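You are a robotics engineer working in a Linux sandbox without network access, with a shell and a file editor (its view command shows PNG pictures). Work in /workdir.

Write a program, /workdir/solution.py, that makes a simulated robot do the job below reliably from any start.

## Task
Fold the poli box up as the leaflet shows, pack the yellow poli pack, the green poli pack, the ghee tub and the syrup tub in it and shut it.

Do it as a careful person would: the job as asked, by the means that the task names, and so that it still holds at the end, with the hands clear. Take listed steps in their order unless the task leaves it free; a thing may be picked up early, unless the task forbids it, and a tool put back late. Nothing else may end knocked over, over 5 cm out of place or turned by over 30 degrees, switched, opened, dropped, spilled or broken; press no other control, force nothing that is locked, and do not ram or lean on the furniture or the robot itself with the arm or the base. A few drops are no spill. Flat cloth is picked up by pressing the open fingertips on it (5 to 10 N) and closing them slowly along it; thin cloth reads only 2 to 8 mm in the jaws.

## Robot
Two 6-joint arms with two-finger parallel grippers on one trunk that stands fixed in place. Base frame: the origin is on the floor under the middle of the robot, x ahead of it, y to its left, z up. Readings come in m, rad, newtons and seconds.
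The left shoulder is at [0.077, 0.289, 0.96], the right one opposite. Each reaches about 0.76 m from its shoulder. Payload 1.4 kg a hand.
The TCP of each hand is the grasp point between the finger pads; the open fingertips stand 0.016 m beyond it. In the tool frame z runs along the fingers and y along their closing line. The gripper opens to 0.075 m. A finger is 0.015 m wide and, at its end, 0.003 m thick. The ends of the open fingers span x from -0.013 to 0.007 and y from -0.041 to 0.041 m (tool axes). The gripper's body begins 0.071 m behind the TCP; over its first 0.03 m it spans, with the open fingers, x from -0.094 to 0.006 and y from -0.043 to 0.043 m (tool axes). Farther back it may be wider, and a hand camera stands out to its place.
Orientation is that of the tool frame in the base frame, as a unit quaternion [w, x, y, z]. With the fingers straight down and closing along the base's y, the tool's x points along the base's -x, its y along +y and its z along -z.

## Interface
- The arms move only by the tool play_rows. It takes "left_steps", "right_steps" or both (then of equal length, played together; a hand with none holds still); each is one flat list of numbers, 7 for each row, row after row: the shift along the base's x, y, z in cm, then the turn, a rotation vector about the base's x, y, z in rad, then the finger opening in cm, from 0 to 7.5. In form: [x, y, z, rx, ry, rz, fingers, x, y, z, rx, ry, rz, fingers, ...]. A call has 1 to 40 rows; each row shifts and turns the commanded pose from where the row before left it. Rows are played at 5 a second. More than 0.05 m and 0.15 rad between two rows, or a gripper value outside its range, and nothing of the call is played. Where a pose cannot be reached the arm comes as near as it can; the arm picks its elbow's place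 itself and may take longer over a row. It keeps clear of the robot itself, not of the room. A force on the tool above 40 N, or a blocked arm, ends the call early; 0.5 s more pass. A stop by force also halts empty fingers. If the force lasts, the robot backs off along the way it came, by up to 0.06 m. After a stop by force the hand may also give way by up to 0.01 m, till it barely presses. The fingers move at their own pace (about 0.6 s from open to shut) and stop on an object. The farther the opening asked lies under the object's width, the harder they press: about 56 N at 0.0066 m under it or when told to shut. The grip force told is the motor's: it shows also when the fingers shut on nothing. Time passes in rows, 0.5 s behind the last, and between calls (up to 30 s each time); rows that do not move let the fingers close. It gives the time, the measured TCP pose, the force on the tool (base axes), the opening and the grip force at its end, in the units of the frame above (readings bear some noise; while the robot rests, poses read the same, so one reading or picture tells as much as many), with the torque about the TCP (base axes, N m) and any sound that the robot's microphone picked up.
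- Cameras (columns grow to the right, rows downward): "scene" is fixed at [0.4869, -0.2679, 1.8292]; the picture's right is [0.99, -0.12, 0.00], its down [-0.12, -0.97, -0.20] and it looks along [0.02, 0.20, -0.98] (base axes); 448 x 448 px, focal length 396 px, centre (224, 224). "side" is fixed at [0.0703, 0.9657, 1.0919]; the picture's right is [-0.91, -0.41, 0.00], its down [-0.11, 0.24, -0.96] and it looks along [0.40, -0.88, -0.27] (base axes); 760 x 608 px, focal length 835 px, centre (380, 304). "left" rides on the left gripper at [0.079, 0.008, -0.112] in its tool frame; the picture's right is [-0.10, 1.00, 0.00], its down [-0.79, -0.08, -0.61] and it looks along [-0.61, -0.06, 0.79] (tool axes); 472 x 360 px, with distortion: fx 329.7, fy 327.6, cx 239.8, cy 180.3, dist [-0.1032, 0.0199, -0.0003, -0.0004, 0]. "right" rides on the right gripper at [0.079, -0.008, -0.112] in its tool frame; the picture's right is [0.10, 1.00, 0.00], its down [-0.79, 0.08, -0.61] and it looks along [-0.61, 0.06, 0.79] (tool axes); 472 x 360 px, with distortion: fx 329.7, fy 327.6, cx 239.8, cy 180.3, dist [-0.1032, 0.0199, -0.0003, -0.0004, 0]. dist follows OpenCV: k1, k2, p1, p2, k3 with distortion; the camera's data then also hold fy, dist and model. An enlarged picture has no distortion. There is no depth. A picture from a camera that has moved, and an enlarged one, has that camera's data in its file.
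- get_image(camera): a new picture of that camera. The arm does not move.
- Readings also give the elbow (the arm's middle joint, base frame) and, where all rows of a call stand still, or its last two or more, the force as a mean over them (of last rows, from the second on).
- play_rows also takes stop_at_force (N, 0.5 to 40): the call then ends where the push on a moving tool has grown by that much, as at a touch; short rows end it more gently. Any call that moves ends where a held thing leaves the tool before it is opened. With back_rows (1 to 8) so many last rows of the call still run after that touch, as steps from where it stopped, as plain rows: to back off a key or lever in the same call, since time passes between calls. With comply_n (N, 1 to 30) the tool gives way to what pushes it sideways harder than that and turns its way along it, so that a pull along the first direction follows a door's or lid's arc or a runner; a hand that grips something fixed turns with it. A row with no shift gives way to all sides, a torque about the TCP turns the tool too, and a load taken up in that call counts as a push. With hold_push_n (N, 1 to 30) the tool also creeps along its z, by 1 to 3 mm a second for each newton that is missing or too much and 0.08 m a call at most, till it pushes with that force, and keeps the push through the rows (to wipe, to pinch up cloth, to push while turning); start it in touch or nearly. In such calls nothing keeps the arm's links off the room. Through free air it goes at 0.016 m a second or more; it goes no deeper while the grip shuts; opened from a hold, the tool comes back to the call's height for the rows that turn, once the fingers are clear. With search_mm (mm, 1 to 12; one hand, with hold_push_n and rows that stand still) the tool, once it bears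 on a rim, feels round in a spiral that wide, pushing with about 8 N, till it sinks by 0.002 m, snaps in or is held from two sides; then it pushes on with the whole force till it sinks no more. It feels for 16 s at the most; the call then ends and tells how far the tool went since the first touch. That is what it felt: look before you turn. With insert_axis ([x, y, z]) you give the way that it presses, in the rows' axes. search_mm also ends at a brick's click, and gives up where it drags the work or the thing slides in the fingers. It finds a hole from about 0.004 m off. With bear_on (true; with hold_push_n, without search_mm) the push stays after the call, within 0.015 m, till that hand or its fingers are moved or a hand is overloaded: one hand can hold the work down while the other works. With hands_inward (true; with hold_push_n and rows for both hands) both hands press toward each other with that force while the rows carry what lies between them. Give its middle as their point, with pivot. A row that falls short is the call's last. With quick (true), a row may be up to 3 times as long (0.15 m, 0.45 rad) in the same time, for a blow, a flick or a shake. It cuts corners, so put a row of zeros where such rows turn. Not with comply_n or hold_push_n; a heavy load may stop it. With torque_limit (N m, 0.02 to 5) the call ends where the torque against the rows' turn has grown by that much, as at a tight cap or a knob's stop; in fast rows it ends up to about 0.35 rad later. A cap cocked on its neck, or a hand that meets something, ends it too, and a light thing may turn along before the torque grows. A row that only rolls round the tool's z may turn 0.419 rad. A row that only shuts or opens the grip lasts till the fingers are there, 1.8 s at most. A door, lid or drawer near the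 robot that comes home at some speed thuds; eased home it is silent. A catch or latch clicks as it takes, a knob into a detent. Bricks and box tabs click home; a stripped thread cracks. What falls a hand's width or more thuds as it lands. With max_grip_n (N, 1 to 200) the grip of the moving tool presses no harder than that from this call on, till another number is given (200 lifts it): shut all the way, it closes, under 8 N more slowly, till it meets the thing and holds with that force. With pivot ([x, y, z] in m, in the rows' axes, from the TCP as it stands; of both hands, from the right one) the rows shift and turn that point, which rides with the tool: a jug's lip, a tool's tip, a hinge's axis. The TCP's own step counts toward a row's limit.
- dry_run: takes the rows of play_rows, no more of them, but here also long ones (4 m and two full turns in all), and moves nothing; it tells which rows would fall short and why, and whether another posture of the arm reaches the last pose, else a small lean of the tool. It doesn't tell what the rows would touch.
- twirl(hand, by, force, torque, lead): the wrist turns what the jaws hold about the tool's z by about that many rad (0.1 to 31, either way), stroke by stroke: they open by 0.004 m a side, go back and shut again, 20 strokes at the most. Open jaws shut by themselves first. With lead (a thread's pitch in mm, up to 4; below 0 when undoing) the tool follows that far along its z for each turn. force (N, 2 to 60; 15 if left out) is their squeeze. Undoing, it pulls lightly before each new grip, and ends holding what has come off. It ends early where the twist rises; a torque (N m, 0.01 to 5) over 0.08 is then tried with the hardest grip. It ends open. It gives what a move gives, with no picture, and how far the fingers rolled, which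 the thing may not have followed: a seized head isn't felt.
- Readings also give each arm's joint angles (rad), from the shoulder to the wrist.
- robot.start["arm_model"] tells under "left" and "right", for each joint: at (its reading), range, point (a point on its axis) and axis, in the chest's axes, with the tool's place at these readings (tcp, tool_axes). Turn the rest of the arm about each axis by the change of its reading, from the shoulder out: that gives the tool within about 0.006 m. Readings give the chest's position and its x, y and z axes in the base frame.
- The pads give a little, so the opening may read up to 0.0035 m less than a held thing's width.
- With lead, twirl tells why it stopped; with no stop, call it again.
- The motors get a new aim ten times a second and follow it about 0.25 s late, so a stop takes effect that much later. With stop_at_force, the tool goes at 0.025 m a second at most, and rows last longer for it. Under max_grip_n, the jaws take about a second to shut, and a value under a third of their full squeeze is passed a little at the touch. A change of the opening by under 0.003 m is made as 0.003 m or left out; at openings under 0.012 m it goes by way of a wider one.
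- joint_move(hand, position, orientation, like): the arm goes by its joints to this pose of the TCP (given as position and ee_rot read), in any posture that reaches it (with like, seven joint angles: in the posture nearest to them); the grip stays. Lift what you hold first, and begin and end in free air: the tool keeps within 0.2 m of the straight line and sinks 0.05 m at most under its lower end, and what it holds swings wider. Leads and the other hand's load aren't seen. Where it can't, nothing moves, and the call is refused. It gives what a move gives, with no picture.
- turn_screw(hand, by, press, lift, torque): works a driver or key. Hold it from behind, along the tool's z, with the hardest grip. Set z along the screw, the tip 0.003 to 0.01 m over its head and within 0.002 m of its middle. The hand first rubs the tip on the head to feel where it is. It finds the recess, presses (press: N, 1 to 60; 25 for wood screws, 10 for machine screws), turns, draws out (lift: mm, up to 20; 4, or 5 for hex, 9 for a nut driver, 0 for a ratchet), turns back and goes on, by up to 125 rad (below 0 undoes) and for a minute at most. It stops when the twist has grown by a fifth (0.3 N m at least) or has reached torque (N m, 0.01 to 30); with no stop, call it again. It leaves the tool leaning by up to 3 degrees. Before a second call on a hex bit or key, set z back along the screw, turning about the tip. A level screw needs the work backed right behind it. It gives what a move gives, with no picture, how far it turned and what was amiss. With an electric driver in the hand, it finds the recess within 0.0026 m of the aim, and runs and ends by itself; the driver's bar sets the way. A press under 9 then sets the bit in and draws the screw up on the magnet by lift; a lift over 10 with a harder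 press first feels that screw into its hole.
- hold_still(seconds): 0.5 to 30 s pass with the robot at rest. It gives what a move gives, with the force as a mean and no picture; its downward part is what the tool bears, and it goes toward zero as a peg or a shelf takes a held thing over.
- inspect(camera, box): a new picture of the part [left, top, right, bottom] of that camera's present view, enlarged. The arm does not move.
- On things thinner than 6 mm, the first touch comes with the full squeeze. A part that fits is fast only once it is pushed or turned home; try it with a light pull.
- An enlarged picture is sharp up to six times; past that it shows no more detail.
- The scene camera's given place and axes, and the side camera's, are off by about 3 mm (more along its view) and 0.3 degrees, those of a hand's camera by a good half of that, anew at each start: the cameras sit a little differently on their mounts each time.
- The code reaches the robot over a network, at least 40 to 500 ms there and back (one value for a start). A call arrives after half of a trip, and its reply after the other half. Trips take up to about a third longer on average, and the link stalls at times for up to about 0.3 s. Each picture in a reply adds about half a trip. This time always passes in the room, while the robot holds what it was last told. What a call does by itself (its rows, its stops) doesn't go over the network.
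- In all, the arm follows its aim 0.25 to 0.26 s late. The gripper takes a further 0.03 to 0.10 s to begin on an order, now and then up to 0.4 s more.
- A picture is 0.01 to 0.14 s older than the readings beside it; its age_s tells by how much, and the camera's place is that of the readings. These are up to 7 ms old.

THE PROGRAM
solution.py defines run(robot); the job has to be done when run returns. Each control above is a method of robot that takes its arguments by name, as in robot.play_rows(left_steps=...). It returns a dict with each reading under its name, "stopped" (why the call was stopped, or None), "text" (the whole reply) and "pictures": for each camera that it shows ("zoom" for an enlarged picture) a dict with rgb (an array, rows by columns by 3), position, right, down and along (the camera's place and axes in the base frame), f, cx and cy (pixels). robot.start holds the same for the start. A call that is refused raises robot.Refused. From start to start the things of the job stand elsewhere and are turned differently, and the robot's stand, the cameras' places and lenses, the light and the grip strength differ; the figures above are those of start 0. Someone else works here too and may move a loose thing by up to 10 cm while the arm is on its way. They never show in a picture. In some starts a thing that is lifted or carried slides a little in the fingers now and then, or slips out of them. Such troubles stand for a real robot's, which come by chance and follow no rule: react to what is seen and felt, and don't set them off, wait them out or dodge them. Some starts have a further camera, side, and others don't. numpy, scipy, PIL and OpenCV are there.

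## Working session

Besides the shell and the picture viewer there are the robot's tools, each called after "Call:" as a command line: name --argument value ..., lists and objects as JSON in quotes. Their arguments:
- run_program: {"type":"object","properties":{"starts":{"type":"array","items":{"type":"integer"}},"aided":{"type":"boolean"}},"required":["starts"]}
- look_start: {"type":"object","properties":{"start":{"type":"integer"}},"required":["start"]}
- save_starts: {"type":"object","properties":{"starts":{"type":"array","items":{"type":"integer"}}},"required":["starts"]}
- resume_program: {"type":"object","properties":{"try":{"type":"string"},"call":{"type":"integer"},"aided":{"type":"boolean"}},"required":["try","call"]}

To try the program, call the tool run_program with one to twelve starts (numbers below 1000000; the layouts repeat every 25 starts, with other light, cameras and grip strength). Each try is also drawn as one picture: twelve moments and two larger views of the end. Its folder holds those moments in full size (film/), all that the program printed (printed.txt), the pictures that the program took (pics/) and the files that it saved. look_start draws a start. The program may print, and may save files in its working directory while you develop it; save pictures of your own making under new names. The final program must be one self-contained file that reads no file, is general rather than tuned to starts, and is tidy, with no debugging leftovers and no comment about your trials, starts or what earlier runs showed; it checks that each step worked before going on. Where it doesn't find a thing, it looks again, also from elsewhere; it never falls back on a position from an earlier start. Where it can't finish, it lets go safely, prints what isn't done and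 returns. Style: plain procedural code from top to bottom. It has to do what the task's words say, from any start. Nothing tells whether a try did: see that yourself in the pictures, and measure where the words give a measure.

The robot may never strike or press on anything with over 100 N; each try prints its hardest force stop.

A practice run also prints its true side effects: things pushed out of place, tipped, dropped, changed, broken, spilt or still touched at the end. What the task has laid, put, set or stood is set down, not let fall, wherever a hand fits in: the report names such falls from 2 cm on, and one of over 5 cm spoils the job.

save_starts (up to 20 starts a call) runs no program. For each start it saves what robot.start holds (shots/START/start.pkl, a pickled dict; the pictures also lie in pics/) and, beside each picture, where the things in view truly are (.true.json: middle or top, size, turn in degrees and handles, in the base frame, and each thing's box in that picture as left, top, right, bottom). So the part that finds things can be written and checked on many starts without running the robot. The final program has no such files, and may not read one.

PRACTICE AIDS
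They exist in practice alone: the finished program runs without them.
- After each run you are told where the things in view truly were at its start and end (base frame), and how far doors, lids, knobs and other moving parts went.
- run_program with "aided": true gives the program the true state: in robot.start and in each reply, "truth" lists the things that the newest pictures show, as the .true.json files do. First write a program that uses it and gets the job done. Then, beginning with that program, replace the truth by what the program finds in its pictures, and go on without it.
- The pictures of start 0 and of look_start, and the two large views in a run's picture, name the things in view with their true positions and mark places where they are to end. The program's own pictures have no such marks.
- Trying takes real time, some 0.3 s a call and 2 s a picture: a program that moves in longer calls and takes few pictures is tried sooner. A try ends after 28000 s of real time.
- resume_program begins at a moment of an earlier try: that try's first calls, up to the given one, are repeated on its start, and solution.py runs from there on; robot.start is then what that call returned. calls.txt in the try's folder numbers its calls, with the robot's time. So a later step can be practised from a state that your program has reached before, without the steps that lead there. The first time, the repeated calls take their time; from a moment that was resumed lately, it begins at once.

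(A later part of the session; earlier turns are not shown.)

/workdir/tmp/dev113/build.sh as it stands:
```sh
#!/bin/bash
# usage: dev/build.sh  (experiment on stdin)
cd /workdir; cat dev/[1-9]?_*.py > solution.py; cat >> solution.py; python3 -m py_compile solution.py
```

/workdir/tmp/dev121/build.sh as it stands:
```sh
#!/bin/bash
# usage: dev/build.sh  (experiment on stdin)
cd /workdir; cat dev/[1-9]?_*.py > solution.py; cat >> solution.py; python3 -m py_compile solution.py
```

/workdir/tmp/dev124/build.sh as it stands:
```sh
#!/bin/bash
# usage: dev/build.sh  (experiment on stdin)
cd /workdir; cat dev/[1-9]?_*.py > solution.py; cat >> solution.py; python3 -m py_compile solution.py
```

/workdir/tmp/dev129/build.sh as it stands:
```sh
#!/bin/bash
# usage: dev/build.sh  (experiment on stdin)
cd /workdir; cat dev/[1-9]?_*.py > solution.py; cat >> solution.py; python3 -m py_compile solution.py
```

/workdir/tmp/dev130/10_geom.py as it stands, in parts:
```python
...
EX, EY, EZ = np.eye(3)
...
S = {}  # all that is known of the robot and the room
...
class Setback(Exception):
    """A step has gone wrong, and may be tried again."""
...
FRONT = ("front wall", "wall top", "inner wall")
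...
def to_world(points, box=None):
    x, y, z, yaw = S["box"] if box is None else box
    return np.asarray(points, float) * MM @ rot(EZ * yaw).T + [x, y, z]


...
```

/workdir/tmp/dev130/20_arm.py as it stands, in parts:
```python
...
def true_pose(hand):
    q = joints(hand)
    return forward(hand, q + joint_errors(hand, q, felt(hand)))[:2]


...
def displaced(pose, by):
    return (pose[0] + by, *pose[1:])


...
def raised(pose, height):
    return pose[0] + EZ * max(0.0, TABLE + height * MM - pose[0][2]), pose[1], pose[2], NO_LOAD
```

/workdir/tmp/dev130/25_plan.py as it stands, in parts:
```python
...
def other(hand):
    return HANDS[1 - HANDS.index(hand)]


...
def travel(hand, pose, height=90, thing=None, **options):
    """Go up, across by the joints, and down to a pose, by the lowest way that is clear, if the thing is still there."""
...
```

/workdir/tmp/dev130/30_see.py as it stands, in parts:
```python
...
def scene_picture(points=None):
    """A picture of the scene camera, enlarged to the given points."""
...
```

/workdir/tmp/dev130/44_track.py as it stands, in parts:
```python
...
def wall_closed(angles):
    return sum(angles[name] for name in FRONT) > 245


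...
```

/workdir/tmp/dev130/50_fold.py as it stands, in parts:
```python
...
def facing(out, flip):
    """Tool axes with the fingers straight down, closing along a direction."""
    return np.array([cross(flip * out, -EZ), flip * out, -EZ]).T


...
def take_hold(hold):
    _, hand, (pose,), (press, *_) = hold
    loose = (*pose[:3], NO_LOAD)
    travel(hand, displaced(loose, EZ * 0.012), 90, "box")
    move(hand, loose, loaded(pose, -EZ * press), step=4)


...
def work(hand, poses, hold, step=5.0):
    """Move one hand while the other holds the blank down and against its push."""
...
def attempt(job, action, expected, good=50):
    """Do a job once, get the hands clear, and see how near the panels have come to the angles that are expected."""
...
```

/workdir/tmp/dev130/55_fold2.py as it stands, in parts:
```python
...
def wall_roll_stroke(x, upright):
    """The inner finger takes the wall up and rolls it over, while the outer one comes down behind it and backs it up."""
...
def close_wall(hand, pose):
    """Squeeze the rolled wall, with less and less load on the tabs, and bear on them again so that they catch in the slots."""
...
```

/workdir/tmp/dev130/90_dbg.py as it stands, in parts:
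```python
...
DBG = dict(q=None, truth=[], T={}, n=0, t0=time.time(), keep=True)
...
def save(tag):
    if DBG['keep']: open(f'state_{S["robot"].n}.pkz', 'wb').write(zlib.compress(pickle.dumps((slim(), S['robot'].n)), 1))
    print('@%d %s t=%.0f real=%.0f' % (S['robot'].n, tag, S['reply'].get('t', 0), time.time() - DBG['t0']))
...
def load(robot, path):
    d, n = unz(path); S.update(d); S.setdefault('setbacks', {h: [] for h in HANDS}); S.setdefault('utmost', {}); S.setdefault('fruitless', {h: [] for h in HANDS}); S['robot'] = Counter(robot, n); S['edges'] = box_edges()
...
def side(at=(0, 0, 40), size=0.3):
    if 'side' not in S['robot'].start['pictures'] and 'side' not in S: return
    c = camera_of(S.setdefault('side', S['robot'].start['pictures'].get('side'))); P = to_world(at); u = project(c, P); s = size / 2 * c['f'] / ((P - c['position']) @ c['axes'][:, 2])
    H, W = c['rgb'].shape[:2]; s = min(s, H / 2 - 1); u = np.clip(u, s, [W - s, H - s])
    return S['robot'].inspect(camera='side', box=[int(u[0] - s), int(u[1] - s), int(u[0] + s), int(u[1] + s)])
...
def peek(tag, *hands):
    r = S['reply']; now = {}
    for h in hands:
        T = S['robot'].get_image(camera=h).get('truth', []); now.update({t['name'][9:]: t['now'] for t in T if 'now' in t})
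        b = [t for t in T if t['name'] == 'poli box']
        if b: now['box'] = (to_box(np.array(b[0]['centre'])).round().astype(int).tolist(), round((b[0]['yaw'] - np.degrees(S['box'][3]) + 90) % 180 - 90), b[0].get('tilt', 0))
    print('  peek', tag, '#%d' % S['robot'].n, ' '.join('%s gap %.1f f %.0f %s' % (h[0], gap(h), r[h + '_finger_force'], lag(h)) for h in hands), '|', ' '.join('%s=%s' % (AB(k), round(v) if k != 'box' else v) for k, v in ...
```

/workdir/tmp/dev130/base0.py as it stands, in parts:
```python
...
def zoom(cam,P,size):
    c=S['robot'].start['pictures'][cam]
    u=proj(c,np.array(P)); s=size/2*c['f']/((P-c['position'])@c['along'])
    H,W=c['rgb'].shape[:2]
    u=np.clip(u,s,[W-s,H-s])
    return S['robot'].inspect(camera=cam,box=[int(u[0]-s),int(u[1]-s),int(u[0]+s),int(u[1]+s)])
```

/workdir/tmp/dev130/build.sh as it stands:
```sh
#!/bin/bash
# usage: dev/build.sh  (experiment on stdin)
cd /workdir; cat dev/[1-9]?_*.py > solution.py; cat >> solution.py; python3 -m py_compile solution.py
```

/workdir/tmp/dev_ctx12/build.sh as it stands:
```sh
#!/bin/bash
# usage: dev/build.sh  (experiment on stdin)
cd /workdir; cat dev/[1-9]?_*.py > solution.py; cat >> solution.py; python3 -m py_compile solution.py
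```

```bash
cd /workdir; sed -n '49,$p' dev/55_fold2.py; sed -n '/== fold in the ears/,/== lock/p' runs/130_start1076/log.txt | grep -v 'see tray\|pinch gap' | cut -c1-150; for r in runs/1[23][0-9]_start1???; do grep -A3 '^roll_wall' $r/log.txt | grep -E 'ready|work lag' | head -2 | sed -E 's/ready \[[^]]*\]//; s/cpu.*//' | tr -s ' ' | tr '\n' ' '; echo " ${r:5} n=$(grep -c '^roll_wall' $r/log.txt)"; done | cut -c1-150
```

```text
def exerting(pose, point, force, moment=(0, 0, 0)):
    """The pose with a force at a point and a moment, given in the box frame."""
    B = box_axes()
    return (*pose[:3], np.r_[B @ force, cross(to_world(point) - pose[0], B @ force) + B @ moment])


def tilt_stroke(name, y, lean, flip, end):
    """The fingers take a side and tip the box on its back or its front, so that the table folds the wall there."""
    sx, sy = np.sign(PANELS[name][1][0]), np.sign(end)

    def pose(tilt, opening=0.0, back=0.0, share=0.0):
        held = pinching(name, (sx * 113, sy * y), 90 + sx * (90 - sy * lean), flip, opening, back, base=tilt)
        return exerting(held, (0, sy * 96.5, 0), -EZ * (3.5 - sy) * share, -EX * 0.3 * sy * share)

    return ([pose(0, 30, 50), pose(0, 30), pose(0)], [pose(a, share=1) for a in np.linspace(0, end, 11)[1:]],
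            [pose(a, share=max(0.0, a / end * 2 - 1)) for a in np.linspace(end, 0, 11)[1:]], [pose(0, 30), pose(0, 30, 50)])


def tilt_job(wall, end):
    works = []
    for name in SIDES:
        for y in (-10, 25, 45, 65):
            for flip in (-1, 1):
                for lean in (0, 12, 24, 35, 46, 58):
                    come, fold, back, go = strokes = tilt_stroke(name, y, lean, flip, end)
                    keys = come[:2] + fold[1::2] + back[4:5] + go
                    works += [(abs(lean - abs(end) / 2) / 8, hand, keys, strokes) for hand in HANDS]
    rest = {wall: springs_back_to(abs(end) - 5)}
    states = [{}, {}] + [{"base": a, wall: abs(a)} for a in np.r_[np.linspace(0, end, 6)[1:], end / 2]] + [rest, rest]
    return works, sweeping(states, SIDES), None, [], *states[2::2]


def wall_end(x, front, top, inner):
    """A point on the free edge of the inner wall, the wall's normal and the way out along it."""
    R, t = panel_frames({**S["angles"], "front wall": front, "wall top": top, "inner wall": inner})["inner wall"]
    return R @ [x, -198, 0] + t, R[:, 2], -R[:, 1]


def wall_roll_stroke(x, upright):
    """The inner finger takes the wall up and rolls it over, while the outer one comes down behind it and backs it up."""
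    need = TORQUE * 180
    front, top, inner = (S["angles"][name] for name in ("front wall", "wall top", "inner wall"))

    def pose(front, top, inner, lever=np.inf, push=0.0, off=0.0):
        total = front + top + inner
        axes = turn(EX, np.interp(total, (190, 255), (15, 0))) @ upright
        end, normal, out = wall_end(x, front, top, inner)
        margin = min(np.interp(total, (150, 190), (19, 11)), end[2] - 3)
        tip = end - margin * (out if total > 90 else EZ) - 1.5 * (normal if total > 90 else EY) - EY * off
        opening = max(0.0, (tip[1] + 96.5 + np.interp(total, (190, 230), (5, 0))) / abs(axes[1, 1]))
        force = normal * need / (lever - margin * (total > 90)) - out * push - EZ * np.interp(total, (205, 240), (0, 9))
        at = pad_corner(axes, np.sign(upright[1, 1]), opening + 3) - EZ * 1.5
        backing = max(0.0, (1.25 * need + np.cross(tip - [x, -96.5, 1.5], force)[0]) / 45) * (total > 190)
        pose = tool(tip, axes, opening, at, force)
        return (*pose[:3], pose[3] + tool(tip, axes, opening, at + axes.T @ ([x, -98, 46] - tip), EY * backing)[3])

    def behind(angle, push, off=0.0):
        """If the wall is rolled already, the outer finger puts it upright."""
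        axes, R = turn(EX, 15) @ upright, turn(EX, -angle)
        corner = R @ [x, -48, -1.5] + [0, -96.5 - off, 1.5]
        return tool(corner, axes, 70, (0, -35 * np.sign(upright[1, 1]), TIP - 10), R[:, 2] * push * need / 48)

    if front + top + inner > 100:
        stroke = [behind(front, 0, 14)] + [behind(front + (90 - front) * s, s) for s in np.linspace(0, 1, 6)]
        top, inner = min(top, 70), min(inner, 55)
        stroke.append(displaced(pose(90, top, inner), EZ * 0.01))
    else:
        stroke = [pose(front, top, inner, off=14), pose(front, top, inner, push=2.5)]
        stroke += [pose(a, top + 7, inner + 6, 100, np.interp(a, (20, 60), (3, 1))) for a in np.linspace(front + 13, 90, 6)]
    stroke += [pose(90, a, inner + 11, 59, 2) for a in np.linspace(top + 15, 90, 6)]
    return stroke + [pose(90, 90, a, 46.5) for a in np.linspace(inner + 24, 76, 6)]


def wall_job():
    works = []
    for x in (-20, 0, 20):
        for flip in (-1, 1):
            for lean in (-35, -22, -10, 0, 10, 22, 35):
                poses = wall_roll_stroke(x, turn(EY, lean) @ facing(EY, flip))
                works += [(abs(lean) / 3 + abs(x) / 20, hand, [*poses[:7:3], *poses[7::3]], poses) for hand in HANDS]
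    places = [(abs(x) / 30 + max(0, y - 30) / 8, x, y) for x in (-50, -25, 0, 25, 50) for y in (10, 35, 55, 70)]
    return works, panels((*FRONT, "left front ear", "right front ear")), holds_at(places, 14, (0, -3, 0)), panels()


def seat_job():
    works = []
    for flip in (-1, 1):
        for lean in (-30, -15, 0, 15, 30):
            axes = turn(EX, lean) @ facing(EX, flip)
            poses = [tool((0, -92, z + abs(lean) / 12), axes, 70, force=-EZ * force) for z, force in ((72, 0), (52, 0), (51, 24))]
            works += [(abs(lean) / 2, hand, poses, poses) for hand in HANDS]
    return works, panels(FRONT)


def squeeze_job():
    works = []
    for flip in (-1, 1):
        for lean in (-30, -15, 0, 15, 30):
            axes = turn(EY, lean) @ facing(EY, flip)
            poses = [tool((0, -92, z), axes, 40, force=-EZ * force) for z, force in ((75, 0), (14, 0), (14, 8))]
            works += [(abs(lean) / 3, hand, poses, poses) for hand in HANDS]
    return works, panels((*FRONT, "left front ear", "right front ear"))


def close_wall(hand, pose):
    """Squeeze the rolled wall, with less and less load on the tabs, and bear on them again so that they catch in the slots."""
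    p, R, _, load = pose
    for held, force in ((load, 40), (NO_LOAD, 200), (loaded(pose, EZ * 3)[3], 200)):
        if gap(hand) > 11:
            move(hand, (p, R, 0.0, held), rows=7, max_grip_n=force)
            play({hand: [(p, R, 0.0, held)] * 3})
    if not 6 < gap(hand) < 12:
        raise Setback("the front wall has not closed")
    move(hand, (p, R, 0.0, load), (p, R, 15.0, load), (p, R, 30.0, NO_LOAD), rows=3, max_grip_n=200)


def roll_wall(hand, stroke, hold):
    take_hold(hold)
    travel(hand, stroke[0], 70)
    work(hand, stroke[1:], hold)
    if true_pose(hand)[0][2] > stroke[-1][0][2] + 0.018:
        work(hand, [raised(displaced(stroke[-7], EZ * 0.015), 0)], hold)
        raise Setback("the inner wall has not gone down")
    close_wall(hand, stroke[-1])


def squeeze_wall(hand, poses, hold):
    travel(hand, poses[0], 80, "box")
    move(hand, poses[1], step=8)
    close_wall(hand, poses[2])


def press_down(hand, poses, hold):
    travel(hand, poses[0], 80, "box")
    move(hand, *poses[1:], *poses[1::-1], step=5)


def fold_front():
    pressed = False
    for _ in range(10):
        if sum(S["angles"][name] for name in FRONT) < 12:
            attempt(lambda: tilt_job("front wall", -55), pinch_and_turn, {"front wall": 20.0})
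        elif not wall_closed(S["angles"]):
            attempt(wall_job, roll_wall, dict.fromkeys(FRONT, 90.0))
            pressed = False
        else:
            attempt(*((squeeze_job, squeeze_wall) if pressed else (seat_job, press_down)), dict.fromkeys(FRONT, 90.0))
            pressed = not pressed
            if S["clicks"] >= 2 and pressed and wall_closed(S["angles"]):
                return
    raise Trouble("the front wall's tabs are not home")
== fold in the ears
roll_and_hold LBE=86
  ready [405, 94, -35] merit 68 l c0 [-116, 117, 30] t1 r99 r c2 [60, -180, 5] t0 r-40 cpu 0
    see box #157 q0.96  d[0, -1, 0] LS=84 LBE=89
@157 done t=625 real=428
roll_and_hold RFE=86
  ready [406, 93, -35] merit 57 r c12 [111, -131, 30] t1 r-46 l c1 [-60, 190, 5] t0 r0 cpu 0
    see box #172 q0.93  d[0, 0, 0] RFE=57
@172 done t=679 real=463
roll_and_hold RFE=86
  slide box [406, 93, -35] -> [386, 113, 25]
    see box #182 q0.96  d[-3, 1, -1] LS=89 RFE=54
  ready [383, 114, 25] merit 65 l c0 [59, -118, 32] t1 r87 r c5 [-60, -180, 7] t35 r33 cpu 3
    see box #197 q0.96  d[-3, -1, 0] RFE=92
@197 done t=771 real=517
roll_and_hold RBE=86
  ready [380, 112, 25] merit 69 l c0 [109, 132, 30] t1 r-78 r c1 [-60, -180, 5] t0 r0 cpu 0
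    see box #212 q0.97  d[-1, 0, 0] RBE=91
@212 done t=829 real=558
roll_and_hold LFE=86
  slide box [380, 112, 25] -> [400, 52, 45]
    see box #222 q0.94  d[1, 0, 0] 
  ready [401, 52, 45] merit 68 r c0 [-115, -117, 30] t1 r110 l c2 [60, 190, 5] t0 r-80 cpu 3
    see box #237 q0.95  d[-1, 0, 0] LFE=90
@237 done t=920 real=619
@237 stage fold in the ears t=920 real=619
== lock the front wall
 merit 62 l c4 [-26, -158, 64] t17 r19 r c3 [0, 35, 6] t21 r41   work lag [ 3 0 -2] -0d F [ 0 -3 -10]  121_start1000 n=1
 merit 63 r c3 [6, -154, 67] t17 r-7 l c3 [0, 35, 6] t21 r40   work lag [0 0 0] +0d F [-2 0 0]  121_start1001 n=1
 merit 58 r c8 [-14, -160, 64] t26 r-5 l c3 [0, 35, 6] t21 r40   work lag [-13 -1 -5] +1d F [ 7 -1 -11]  121_start1002 n=1
 merit 63 l c3 [-6, -161, 62] t17 r1 r c3 [0, 35, 6] t21 r41   work lag [ 7 0 -3] +1d F [ 2 -2 -10]  121_start1003 n=1
 merit 62 r c3 [6, -160, 63] t17 r8 l c4 [25, 35, 6] t21 r40   121_start1004 n=1
 merit 58 l c8 [14, -159, 65] t26 r-7 r c3 [0, 35, 6] t21 r41   work lag [11 0 -6] +1d F [ -7 -1 -10]  121_start1005 n=1
 merit 63 l c3 [-6, -158, 64] t17 r-10 r c3 [0, 35, 6] t21 r41   work lag [10 3 -3] +2d F [-15 -1 -10]  121_start1006 n=1
 merit 63 r c1 [-20, -160, 61] t14 r-7 l c3 [0, 35, 6] t21 r41   work lag [0 0 0] +0d F [0 0 0]  121_start1007 n=1
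 merit 63 r c3 [6, -160, 63] t17 r-6 l c3 [0, 35, 6] t21 r40   work lag [-4 2 -1] +1d F [ -4 -2 -10]  121_start1008 n=1
 merit 64 l c1 [20, -151, 67] t14 r-4 r c3 [0, 35, 6] t21 r41   work lag [0 0 0] +0d F [0 0 0]  121_start1009 n=1
 merit 52 r c1 [20, -159, 62] t14 r59 l c4 [-25, 35, 6] t21 r-8   work lag [0 0 0] +0d F [-1 -1 0]  121_start1010 n=1
 merit 64 l c1 [20, -163, 59] t14 r-8 r c3 [0, 35, 6] t21 r41   work lag [ 2 0 -3] -0d F [ 1 -3 -9]  121_start1011 n=1
 122_start1009 n=0
 123_start1009 n=0
 merit 55 r c0 [0, -160, 61] t14 r17 l c4 [0, 35, 7] t35 r-6   work lag [-2 1 0] +1d F [ 1 -1 -10]  124_start1012 n=1
 merit 63 r c3 [6, -161, 62] t17 r-8 l c3 [0, 35, 6] t21 r40   124_start1013 n=1
 merit 59 l c7 [-6, -162, 62] t26 r-22 r c4 [0, 35, 7] t35 r0   work lag [18 4 -4] +2d F [ -9 -3 -12]  124_start1014 n=1
 merit 63 l c3 [-6, -151, 69] t17 r-14 r c4 [-25, 35, 6] t21 r42   work lag [0 0 0] +0d F [-1 0 0]  124_start1015 n=1
 merit 63 r c3 [6, -162, 61] t17 r5 l c3 [0, 35, 6] t21 r41   work lag [-9 -2 -2] +0d F [ 14 2 -10]  124_start1016 n=1
 merit 64 l c1 [20, -156, 65] t14 r-6 r c3 [0, 35, 6] t21 r42   work lag [0 0 0] +0d F [0 0 0]  124_start1017 n=1
 merit 63 r c3 [6, -158, 64] t17 r13 l c3 [0, 35, 6] t21 r40   work lag [-6 -1 -1] +1d F [ -6 -4 -11]  124_start1018 n=1
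 merit 59 r c7 [6, -160, 64] t26 r-3 l c3 [0, 35, 6] t21 r40   work lag [-11 -1 -2] +2d F [ -5 -1 -12]  124_start1019 n=1
 merit 63 r c3 [6, -160, 62] t17 r7 l c3 [0, 35, 6] t21 r41   124_start1020 n=1
 merit 64 r c1 [-20, -160, 61] t14 r-7 l c4 [0, 35, 7] t35 r0   merit 53 r c3 [2, -82, 44] t17 r7 l c5 [-25, 35, 6] t21 r82   124_start1021 n=2
 merit 57 r c8 [-14, -162, 63] t26 r-4 l c3 [0, 35, 6] t21 r41   work lag [-11 0 -1] +2d F [ 2 -1 -12]  124_start1022 n=1
 merit 64 l c1 [20, -158, 63] t14 r-4 r c3 [0, 35, 6] t21 r40   work lag [ 2 1 -3] +1d F [ 8 -3 -9]  124_start1023 n=1
 125_start1012 n=0
 126_start1012 n=0
 127_start1012 n=0
 merit 62 l c4 [14, -160, 62] t17 r-9 r c3 [0, 35, 6] t21 r40   work lag [ 6 1 -3] +1d F [ 15 -2 -11]  128_start1024 n=1
 128_start1025 n=0
 merit 63 l c3 [-6, -159, 63] t17 r0 r c3 [0, 35, 6] t21 r42   work lag [6 0 0] +1d F [ -7 1 -12]  128_start1026 n=2
 merit 53 r c4 [-14, -160, 62] t17 r-5 l c3 [0, 35, 6] t21 r41   work lag [-10 0 -2] +2d F [ 12 0 -10]  128_start1027 n=1
 128_start1028 n=0
 merit 60 r c1 [-20, -160, 62] t14 r36 l c3 [0, 35, 6] t21 r40   work lag [4 1 1] +1d F [ -7 -8 -11]  128_start1029 n=1
 merit 64 l c1 [20, -159, 62] t15 r0 r c3 [0, 35, 6] t21 r42   work lag [2 1 2] +2d F [ -5 3 -12]  128_start1030 n=1
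 merit 64 l c1 [20, -157, 63] t14 r-3 r c3 [0, 35, 6] t21 r42   work lag [ 2 0 -3] +1d F [-3 0 -9]  128_start1031 n=1
 128_start1032 n=1
 128_start1033 n=0
 merit 60 l c3 [-6, -161, 62] t17 r-4 r c4 [25, 35, 6] t21 r42   work lag [ 8 -1 -4] +0d F [ 1 -2 -9]  128_start1034 n=1
 128_start1035 n=1
 merit 62 r c3 [6, -161, 62] t17 r48 l c4 [-25, 35, 6] t21 r40   work lag [0 0 0] +0d F [ 0 -1 0]  129_start1037 n=1
 merit 56 r c8 [-14, -161, 63] t26 r-3 l c4 [25, 35, 6] t21 r41   work lag [-12 0 -4] +1d F [ 20 0 -10]  129_start1042 n=1
 merit 63 r c1 [-20, -161, 61] t14 r35 l c3 [0, 35, 6] t21 r40   work lag [1 0 0] +0d F [ -6 -8 -11]  129_start1043 n=1
 merit 56 r c4 [-14, -161, 62] t17 r-6 l c3 [0, 35, 6] t21 r41   work lag [-9 1 -4] +1d F [ 5 -2 -10]  129_start1046 n=1
 merit 62 l c4 [14, -159, 64] t17 r-10 r c4 [-25, 35, 6] t21 r41   work lag [ 9 0 -4] +2d F [ -7 0 -10]  129_start1049 n=1
 merit 63 l c3 [-6, -159, 63] t17 r-9 r c3 [0, 35, 6] t21 r41   work lag [ 9 2 -4] +2d F [ -6 -1 -10]  129_start1050 n=1
 merit 57 r c3 [2, -80, 45] t17 r4 l c5 [-25, 35, 6] t21 r82   work lag [-9 -1 -2] +0d F [ -4 -2 -11]  129_start1052 n=2
 merit 55 r c12 [6, -163, 64] t37 r-6 l c3 [0, 35, 6] t21 r41   work lag [-12 0 -2] +1d F [ 2 -1 -13]  129_start1053 n=1
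 merit 64 l c1 [20, -158, 63] t15 r-15 r c3 [0, 35, 6] t21 r41   work lag [0 0 0] +0d F [1 0 0]  129_start1055 n=1
 merit 64 r c1 [-20, -169, 54] t14 r1 l c3 [0, 35, 6] t21 r41   work lag [-2 2 -2] +1d F [ 0 -2 -10]  129_start1057 n=1
 merit 63 r c3 [6, -160, 63] t17 r10 l c3 [0, 35, 6] t21 r40   work lag [-2 -1 0] +0d F [ -5 -4 -11]  129_start1058 n=1
 merit 57 l c4 [-26, -155, 66] t17 r-5 r c5 [25, 35, 6] t21 r-90   work lag [ 8 0 -3] +1d F [-3 0 -9]  129_start1059 n=1
 merit 54 r c1 [20, -161, 61] t14 r59 l c4 [-25, 35, 6] t21 r-8   work lag [0 1 0] +0d F [ -1 -6 -11]  130_start1060 n=1
 merit 63 l c3 [-6, -160, 62] t17 r-2 r c3 [0, 35, 6] t21 r41   work lag [ 7 -1 -3] -0d F [ 3 -3 -9]  130_start1061 n=1
 merit 51 r c13 [-14, -161, 65] t37 r-13 l c3 [0, 35, 6] t21 r41   work lag [-17 1 -1] +1d F [ 0 -1 -15]  130_start1062 n=1
 130_start1063 n=1
 merit 63 l c3 [-6, -158, 64] t17 r0 r c3 [0, 35, 6] t21 r41   work lag [ 5 0 -1] +1d F [ -1 -1 -11]  130_start1064 n=1
 merit 60 l c4 [-26, -157, 65] t17 r-4 r c3 [0, 35, 6] t21 r42   work lag [0 0 0] +0d F [0 0 0]  130_start1065 n=2
 merit 63 r c3 [6, -161, 62] t17 r2 l c3 [0, 35, 6] t21 r41   work lag [0 0 0] +0d F [2 0 0]  130_start1066 n=1
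 130_start1069 n=1
 merit 62 r c4 [-26, -158, 64] t17 r32 l c3 [0, 35, 6] t21 r41   work lag [2 2 1] -0d F [-14 -16 -11]  130_start1070 n=1
 merit 54 r c13 [-14, -162, 65] t37 r-9 l c3 [0, 35, 6] t21 r40   work lag [-15 -1 -2] +2d F [ 4 -1 -14]  130_start1072 n=1
 merit 58 l c8 [14, -148, 72] t26 r-20 r c4 [0, 35, 7] t35 r0   work lag [13 0 -4] +2d F [ -6 -1 -11]  130_start1073 n=1
 merit 53 r c12 [6, -160, 66] t37 r-5 l c3 [0, 35, 6] t21 r41   work lag [-16 -45 -2] -6d F [ -3 5 -13]  130_start1076 n=9
```

```bash
cd /workdir; ls runs/130_start1076/pics | head -5; sed -n 1,9p runs/130_start1076/log.txt | cut -c1-250; sed -n '274,279p' runs/130_start1076/calls.txt | cut -c1-120; for r in 124_start1021 128_start1026 129_start1052 130_start1065; do echo $r; sed -n '/^roll_wall/,/^press_down/p' runs/$r/log.txt | grep -v 'see tray\|done' | cut -c1-140; done
```

```text
000_left.json
000_left.png
000_right.json
000_right.png
000_scene.json
== look round
0.95 0.88 0.96 0.96 0.98 0.90 0.97 0.98 0.94 0.96 0.92 0.94 0.85 0.95 0.96 0.95 0.90 0.96 0.96 0.98 0.91 0.97 0.98 0.94 0.96 0.95 0.94 0.85 0.95 0.95 
cal True [1, 1, 2, 2, 2, 2, 2, 2, 1, 3, 3, 1, 2, 3, 1] [406, 157, 7] z 741.0
    see tray #51 q1.00  d[3, 4, 0]
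    see YPP #52 WIDE q1.00  d[-83, -11, -90]
    see GPP #52 WIDE q0.60  d[-5, 1, -90]
    see GT #52 WIDE q0.88  d[84, -36, 0]
    see ST #52 WIDE q0.73  d[72, 54, 0]
@52 stage look round t=184 real=148
274 1055.7 s play_rows
275 1056.1 s inspect
276 1056.9 s inspect
277 1066.5 s play_rows
278 1067.0 s inspect
279 1068.8 s play_rows
124_start1021
roll_wall FW=90 WT=90 IW=90
  slide box [475, 37, 36] -> [415, 37, 26]
    see box #248 q0.95  d[4, 4, 0] 
  ready [418, 41, 27] merit 64 r c1 [-20, -160, 61] t14 r-7 l c4 [0, 35, 7] t35 r0 cpu 3
      work lag [-5  1  0] +1d F [  7   0 -10]
    see box #263 q0.80  d[-18, 13, -1] FW=48 WT=66 IW=50
roll_wall FW=90 WT=90 IW=90
  ready [400, 54, 26] merit 53 r c3 [2, -82, 44] t17 r7 l c5 [-25, 35, 6] t21 r82 cpu 0
      work lag [-10   0   0] -1d F [  7  -2 -11]
   >> 270 move/_/g/close_wall ['stopped in row 2 (right hand): the held thing left the tool; the commanded pose is now the measured one']
   >> 277 travel/park/attempt/_ ['left hand out of reach, approached as far as the arm can: row 4 (row 4: joint 4 at its end (1 is at the sh
setback: a pose was out of reach
    see box #281 q0.96  d[2, 1, 1] FW=90 WT=90 IW=90
press_down FW=90 WT=90 IW=90
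128_start1026
roll_wall FW=90 WT=90 IW=90
  ready [414, 160, 189] merit 63 l c3 [-6, -159, 63] t17 r0 r c3 [0, 35, 6] t21 r42 cpu 0
      work lag [6 0 0] +1d F [ -7   1 -12]
    see box #276 q0.89  d[-10, -12, 1] FW=48 WT=66 IW=49
roll_wall FW=90 WT=90 IW=90
  ready [404, 148, 190] merit 57 l c1 [20, -82, 44] t15 r13 r c4 [0, 35, 6] t21 r85 cpu 0
      work lag [ 2 -4 -3] -1d F [ -7   0 -10]
    see box #289 q0.99  d[-10, -8, 1] FW=90 WT=90 IW=90
press_down FW=90 WT=90 IW=90
129_start1052
roll_wall FW=90 WT=90 IW=90
  slide box [462, 53, 30] -> [402, 53, 30]
      pinch gap 2.0 l c1 [-91, 20, 28] t0 r-16
    see box #274 q0.98  d[4, -1, -1] LS=88
  ready [406, 52, 29] merit 64 r c1 [-20, -161, 61] t14 r-8 l c3 [0, 35, 6] t21 r40 cpu 4
   >> 281 _/g/work/_ ['stopped in row 15 (left hand): the force on the tool passed its limit at 40 N (the readings are from after the stop);
setback: stopped in row 15 (left hand): the force on the tool passed its limit at 40 N (the readings are from after the stop); the commanded
   >> 283 _/g/move/_ ['stopped in row 1 (right hand): the held thing left the tool; the commanded pose is now the measured one']
    see box #293 q0.95  d[-4, 4, 0] FW=52 WT=46 IW=50
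roll_wall FW=90 WT=90 IW=90
  ready [402, 55, 29] merit 57 r c3 [2, -80, 45] t17 r4 l c5 [-25, 35, 6] t21 r82 cpu 0
      work lag [-9 -1 -2] +0d F [ -4  -2 -11]
    see box #306 q0.91  d[-15, 11, -1] FW=90 WT=90 IW=90
press_down FW=90 WT=90 IW=90
130_start1065
roll_wall FW=90 WT=90 IW=90
  ready [383, 212, 195] merit 60 l c4 [-26, -157, 65] t17 r-4 r c3 [0, 35, 6] t21 r42 cpu 0
   >> 244 _/g/work/_ ['stopped in row 16 (left hand): the held thing left the tool; the commanded pose is now the measured one']
      work lag [0 0 0] +0d F [0 0 0]
    see box #252 q0.97  d[1, 12, 0] LFE=84 RFE=87 FW=50 WT=61 IW=56
roll_wall FW=90 WT=90 IW=90
  ready [384, 224, 195] merit 56 l c1 [20, -81, 44] t15 r4 r c4 [0, 35, 6] t21 r85 cpu 0
      work lag [ 3 -3 -1] -1d F [ -3  -2 -10]
    see box #265 q0.98  d[-12, -19, 1] LFE=90 RFE=90 FW=90 WT=90 IW=90
press_down FW=90 WT=90 IW=90
```

```bash
cd /workdir; ls runs/130_start1076/pics | grep side | head -2; cat > tmp/x131.py <<'EOF'
def look(tag, hand):
    peek(tag, hand, other(hand))
    if side((0,-95,45),0.22) is None: scene_picture(to_world(np.array([(-110,-160,0),(110,-30,0),(110,-160,60),(-110,-30,60)])))
def roll_wall(hand, stroke, hold):
    take_hold(hold)
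    travel(hand, stroke[0], 70)
    look('start', hand)
    for a,b in ((1,7),(7,9),(9,11),(11,14),(14,16),(16,18),(18,20)):
        work(hand, stroke[a:b], hold); look('k%d'%b, hand)
    if true_pose(hand)[0][2] > stroke[-1][0][2] + 0.018:
        work(hand, [raised(displaced(stroke[-7], EZ * 0.015), 0)], hold)
        raise Setback("the inner wall has not gone down")
    close_wall(hand, stroke[-1])
def run(robot):
    sys.stdout = open('log.txt', 'w', buffering=1)
    load(robot, PATH); DBG['keep']=False
    try:
        for _ in range(2):
            attempt(wall_job, roll_wall, dict.fromkeys(FRONT, 90.0))
            if wall_closed(S['angles']): break
    except Exception: traceback.print_exc(file=sys.stdout)
EOF
(echo "PATH='/workdir/runs/130_start1076/state_276.pkz'"; cat tmp/x131.py) | dev/build.sh; python3 - <<'EOF'
exec(open('/workdir/tmp/env.py').read())
load(None,'runs/130_start1076/state_276.pkz'); print(len(wall_roll_stroke(0,facing(EY,1))), 'side' in S)
EOF
```

```text
000_side.json
000_side.png
20 False
```

Call:
resume_program --try "130_start1076" --call 276 --aided true

```text
start 1076: the program ran to its end; ended at 1138 s after 42 calls; force stops 0; side effects: poli tray was pushed out of place; picture: runs/131_start1076/film.png
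truly, at the start (base frame, m): poli box middle [0.407, 0.157, 0.741], turned 7.0 degrees; poli pack middle [0.328, -0.183, 0.757], turned 98.0 degrees; poli box inside top [0.407, 0.159, 0.743], turned 7.0 degrees; poli pack middle [0.407, -0.172, 0.757], turned 98.0 degrees; ghee tub middle [0.498, -0.205, 0.759], turned 98.0 degrees; syrup tub middle [0.485, -0.116, 0.759], turned 98.0 degrees; order tray middle [0.412, -0.171, 0.746], turned 98.0 degrees; poli box left front ear middle [0.308, 0.021, 0.741], turned to -0.0 degrees (shut 90.0, open 0.0); poli box left side middle [0.292, 0.143, 0.741], turned to 0.0 degrees (shut 90.0, open 0.0); poli box front wall middle [0.422, 0.038, 0.741], turned to -0.0 degrees (shut 90.0, open 0.0); poli box wall top middle [0.426, 0.01, 0.741], turned to -0.0 degrees (shut 90.0, open 0.0); poli box inner wall middle [0.429, -0.016, 0.741], turned to 0.0 degrees (shut 90.0, open 0.0); poli box left back ear middle [0.277, 0.262, 0.741], turned to 0.0 degrees (shut 90.0, open 0.0); poli box back wall middle [0.392, 0.277, 0.741], turned to -0.0 degrees (shut 90.0, open 0.0); poli box right front ear middle [0.537, 0.05, 0.741], turned to -0.0 degrees (shut 90.0, open 0.0); poli box right side middle [0.522, 0.172, 0.741], turned to 0.0 degrees (shut 90.0, open 0.0)
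truly, at the end (base frame, m): poli box middle [0.458, 0.08, 0.741], turned 34.0 degrees; poli pack middle [0.295, -0.279, 0.757], turned 78.0 degrees; poli box inside top [0.457, 0.081, 0.743], turned 34.0 degrees; poli pack middle [0.373, -0.296, 0.757], turned 78.0 degrees; ghee tub middle [0.448, -0.357, 0.759], turned 78.0 degrees; syrup tub middle [0.466, -0.269, 0.759], turned 78.0 degrees
truly, parts that move: poli box left front ear turns from 90 (shut) to 0 (open) degrees: -0 at the start, -77.5 to 157.8 on the way, 89.6 at the end; poli box left side turns from 90 (shut) to 0 (open) degrees: 0 at the start, 0 to 160.5 on the way, 90.6 at the end; poli box front wall turns from 90 (shut) to 0 (open) degrees: -0 at the start, -7.5 to 91.1 on the way, 89.5 at the end; poli box wall top turns from 90 (shut) to 0 (open) degrees: -0 at the start, -0.2 to 97.8 on the way, 80 at the end; poli box inner wall turns from 90 (shut) to 0 (open) degrees: 0 at the start, 0 to 109.4 on the way, 99 at the end; poli box left back ear turns from 90 (shut) to 0 (open) degrees: 0 at the start, -77.5 to 158.2 on the way, 89.9 at the end; poli box back wall turns from 90 (shut) to 0 (open) degrees: -0 at the start, -2.5 to 1.6 on the way, 0.1 at the end; poli box right front ear turns from 90 (shut) to 0 (open) degrees: -0 at the start, -48.5 to 158.1 on the way, 89.6 at the end
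```

```bash
cd /workdir; cut -c1-260 runs/131_start1076/log.txt; python3 - <<'EOF'
from PIL import Image, ImageDraw
import glob
fs=sorted(glob.glob('runs/131_start1076/pics/*zoom.png'))[:12]
W=Image.new('RGB',(4*330,3*330))
for k,f in enumerate(fs):
    i=Image.open(f).convert('RGB').resize((330,330)); ImageDraw.Draw(i).text((4,4),f[-12:],fill=(255,255,0)); W.paste(i,(k%4*330,k//4*330))
W.save('tmp/a.png')
EOF
```

```text
roll_wall FW=90 WT=90 IW=90
  ready [475, 72, 34] merit 58 r c8 [-14, -115, 80] t26 r-4 l c4 [25, 35, 6] t21 r41 cpu 0
  peek start #283 r gap 0.0 f 18 lag [ 2  0 -3] -0d F [-2  0  1] l gap 0.0 f 44 lag [-1 -1 -3] -0d F [  2  -2 -12] | IW=1 WT=14 RBE=90 FW=52 RS=87 BW=0 LBE=90 LFE=93 LS=89 RFE=93 B=([2, 1, 0], 1, 0)
  peek k7 #287 r gap 12.7 f 0 lag [ -7   0 -11] -0d F [-9  4 -2] l gap 0.0 f 44 lag [-1 -3 -2] -1d F [  1  -3 -12] | IW=4 WT=21 FW=91 LFE=93 RBE=90 RS=87 BW=0 LBE=90 RFE=93 LS=89 B=([2, 1, 0], 0, 0)
  peek k9 #291 r gap 28.7 f 0 lag [-7 -9 -9] -2d F [-4  5 -6] l gap 0.0 f 44 lag [-1 -2 -2] -1d F [  1  -2 -12] | WT=37 IW=9 FW=91 LFE=95 RBE=90 RS=87 BW=0 LBE=90 RFE=95 LS=89 B=([2, 1, 0], 0, 0)
  peek k11 #295 r gap 40.6 f 0 lag [ -8 -16  -3] -2d F [-1  3 -8] l gap 0.0 f 44 lag [ 0 -1 -2] -1d F [  0   0 -13] | WT=57 IW=9 FW=91 LFE=96 RBE=90 RS=87 BW=0 LBE=90 RFE=96 LS=89 B=([2, 1, 0], 0, 0)
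  peek k14 #299 r gap 46.7 f 0 lag [-4  6 -2] +1d F [-8  3 -5] l gap 0.0 f 44 lag [-1 -2 -2] -1d F [  2  -3 -12] | IW=18 WT=98 FW=91 LFE=93 RBE=90 RS=91 BW=0 RFE=93 LBE=90 LS=91 B=([2, 1, 0], 0, 0)
  peek k16 #303 r gap 35.8 f 1 lag [-10  -8 -20] -3d F [-4 -3 -6] l gap 0.0 f 44 lag [ 1 -2 -1] -1d F [  0   1 -12] | LFE=91 FW=90 IW=56 WT=98 RBE=90 RS=91 BW=0 RFE=91 LBE=90 LS=91 B=([2, 1, 0], 0, 0)
  peek k18 #307 r gap 29.5 f 3 lag [ -9  -3 -12] -0d F [-10  -3 -10] l gap 0.0 f 44 lag [ 2 -2 -2] -1d F [  0   2 -12] | IW=57 LFE=90 FW=90 WT=97 RBE=90 RS=91 BW=0 RFE=90 LBE=90 LS=91 B=([2, 1, 0], 1, 0)
  peek k20 #311 r gap 23.0 f 23 lag [-10   0  -2] +2d F [ -4   0 -12] l gap 0.0 f 44 lag [ 1 -1 -2] -0d F [ -1   2 -12] | LFE=90 IW=73 FW=89 WT=89 RBE=90 RS=91 BW=0 RFE=90 LBE=90 LS=91 B=([2, 1, 0], 1, 0)
    see box #318 q0.98  d[-18, 7, 0] err[-1, -2, 0] RS=89 FW=90 WT=90 IW=90
@318 done t=1137 real=639
```

View /workdir/tmp/a.png

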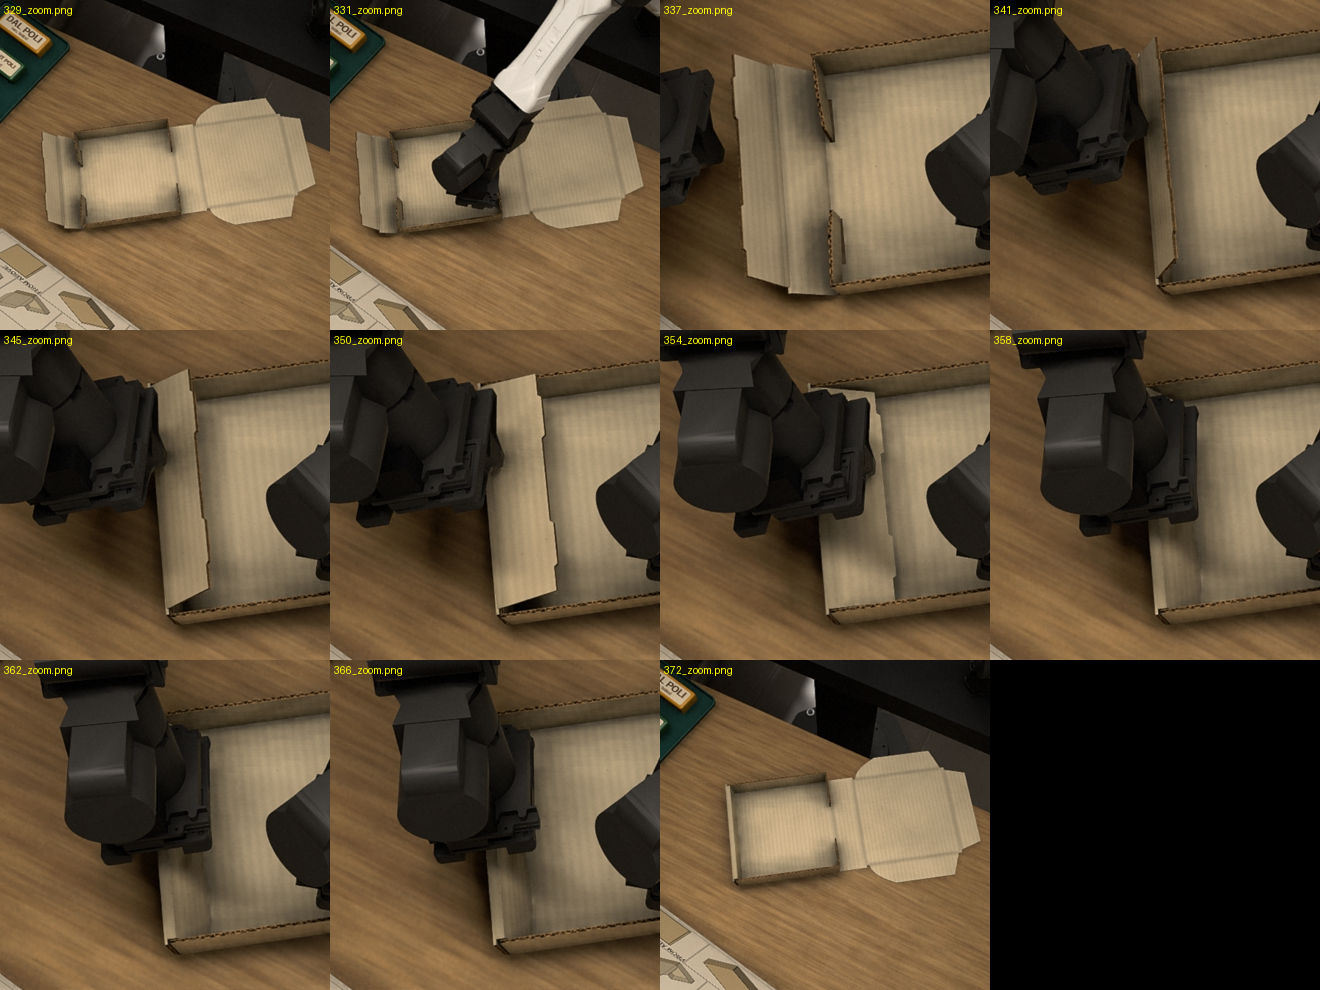

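```bash
cd /workdir; cat > tmp/x132.py <<'EOF'
def look(tag, hand):
    peek(tag, hand, other(hand))
    scene_picture(to_world(np.array([(-110,-160,0),(110,-30,0),(110,-160,60),(-110,-30,60)])))
def roll_wall(hand, stroke, hold):
    take_hold(hold)
    travel(hand, stroke[0], 70)
    look('start', hand)
    for a,b in (((1,20),) if DBG['n']==0 else ((1,7),(7,8),(8,11),(11,14),(14,17),(17,20))):
        work(hand, stroke[a:b], hold); look('k%d'%b, hand)
    DBG['n']+=1
    if true_pose(hand)[0][2] > stroke[-1][0][2] + 0.018:
        work(hand, [raised(displaced(stroke[-7], EZ * 0.015), 0)], hold)
        raise Setback("the inner wall has not gone down")
    close_wall(hand, stroke[-1])
def run(robot):
    sys.stdout = open('log.txt', 'w', buffering=1)
    load(robot, PATH); DBG['keep']=False
    try:
        for _ in range(2):
            attempt(wall_job, roll_wall, dict.fromkeys(FRONT, 90.0))
            if wall_closed(S['angles']): break
    except Exception: traceback.print_exc(file=sys.stdout)
EOF
(echo "PATH='/workdir/runs/130_start1076/state_276.pkz'"; cat tmp/x132.py) | dev/build.sh
```

```text
(no output)
```

Call:
resume_program --try "130_start1076" --call 276 --aided true

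```text
start 1076: the program ran to its end; ended at 1119 s after 19 calls; force stops 0; side effects: poli tray was pushed out of place; picture: runs/132_start1076/film.png
truly, at the start (base frame, m): poli box middle [0.407, 0.157, 0.741], turned 7.0 degrees; poli pack middle [0.328, -0.183, 0.757], turned 98.0 degrees; poli box inside top [0.407, 0.159, 0.743], turned 7.0 degrees; poli pack middle [0.407, -0.172, 0.757], turned 98.0 degrees; ghee tub middle [0.498, -0.205, 0.759], turned 98.0 degrees; syrup tub middle [0.485, -0.116, 0.759], turned 98.0 degrees; order tray middle [0.412, -0.171, 0.746], turned 98.0 degrees; poli box left front ear middle [0.308, 0.021, 0.741], turned to -0.0 degrees (shut 90.0, open 0.0); poli box left side middle [0.292, 0.143, 0.741], turned to 0.0 degrees (shut 90.0, open 0.0); poli box front wall middle [0.422, 0.038, 0.741], turned to -0.0 degrees (shut 90.0, open 0.0); poli box wall top middle [0.426, 0.01, 0.741], turned to -0.0 degrees (shut 90.0, open 0.0); poli box inner wall middle [0.429, -0.016, 0.741], turned to 0.0 degrees (shut 90.0, open 0.0); poli box left back ear middle [0.277, 0.262, 0.741], turned to 0.0 degrees (shut 90.0, open 0.0); poli box back wall middle [0.392, 0.277, 0.741], turned to -0.0 degrees (shut 90.0, open 0.0); poli box right front ear middle [0.537, 0.05, 0.741], turned to -0.0 degrees (shut 90.0, open 0.0); poli box right side middle [0.522, 0.172, 0.741], turned to 0.0 degrees (shut 90.0, open 0.0)
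truly, at the end (base frame, m): poli box middle [0.459, 0.081, 0.741], turned 34.0 degrees; poli pack middle [0.295, -0.279, 0.757], turned 78.0 degrees; poli box inside top [0.458, 0.082, 0.743], turned 34.0 degrees; poli pack middle [0.373, -0.296, 0.757], turned 78.0 degrees; ghee tub middle [0.448, -0.357, 0.759], turned 78.0 degrees; syrup tub middle [0.466, -0.269, 0.759], turned 78.0 degrees
truly, parts that move: poli box left front ear turns from 90 (shut) to 0 (open) degrees: -0 at the start, -0 to 92.9 on the way, 89.6 at the end; poli box left side turns from 90 (shut) to 0 (open) degrees: 0 at the start, 0 to 90.6 on the way, 90.6 at the end; poli box front wall turns from 90 (shut) to 0 (open) degrees: -0 at the start, -0 to 90.5 on the way, 89.5 at the end; poli box wall top turns from 90 (shut) to 0 (open) degrees: -0 at the start, -0 to 97.6 on the way, 79.3 at the end; poli box inner wall turns from 90 (shut) to 0 (open) degrees: 0 at the start, 0 to 104.2 on the way, 99.7 at the end; poli box left back ear turns from 90 (shut) to 0 (open) degrees: 0 at the start, 0 to 89.9 on the way, 89.9 at the end; poli box back wall turns from 90 (shut) to 0 (open) degrees: -0 at the start, -0 to 0.1 on the way, 0.1 at the end; poli box right front ear turns from 90 (shut) to 0 (open) degrees: -0 at the start, -0 to 93.1 on the way, 89.6 at the end
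```

```bash
cd /workdir; sed -E 's/ l gap[^|]*//; s/RBE=[0-9]+ //; s/LBE=[0-9]+ //; s/BW=0 //' runs/132_start1076/log.txt | cut -c1-200; cat > tmp/zm.py <<'EOF'
import sys,glob
from PIL import Image, ImageDraw
fs=sorted(glob.glob('runs/%s/pics/*zoom.png'%sys.argv[1]))[int(sys.argv[2]):][:12]
W=Image.new('RGB',(4*330,330*((len(fs)+3)//4)))
for k,f in enumerate(fs):
    i=Image.open(f).convert('RGB').resize((330,330)); ImageDraw.Draw(i).text((4,4),f[-12:],fill=(255,255,0)); W.paste(i,(k%4*330,k//4*330))
W.save('tmp/a.png')
EOF
python3 tmp/zm.py 132_start1076 2
```

```text
roll_wall FW=90 WT=90 IW=90
  ready [475, 72, 34] merit 58 r c8 [-14, -115, 80] t26 r-4 l c4 [25, 35, 6] t21 r41 cpu 0
  peek start #283 r gap 0.0 f 18 lag [2 1 0] -0d F [-6  1 -1]| IW=1 WT=14 RS=87 FW=52 LFE=93 LS=89 RFE=93 B=([2, 1, 0], 1, 0)
  peek k20 #288 r gap 22.6 f 16 lag [-9 -1 -1] +1d F [ -6   0 -12]| IW=75 LFE=90 FW=89 WT=88 RS=90 RFE=90 LS=91 B=([2, 1, 0], 1, 0)
    see box #295 q0.97  d[-17, 8, 0] err[-1, -2, 0] RS=89 FW=90 WT=90 IW=90
@295 done t=1118 real=42
```

```bash
cd /workdir; sed -i "s/(((1,20),) if DBG\['n'\]==0 else ((1,7),(7,8),(8,11),(11,14),(14,17),(17,20)))/((1,7),(7,8),(8,10),(10,12),(12,14),(14,17),(17,20))/; s/for _ in range(2):/for _ in range(1):/" tmp/x132.py; (echo "PATH='/workdir/runs/130_start1076/state_322.pkz'"; cat tmp/x132.py) | dev/build.sh; grep -n 'for a,b' tmp/x132.py
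```

```text
8:    for a,b in ((1,7),(7,8),(8,10),(10,12),(12,14),(14,17),(17,20)):
```

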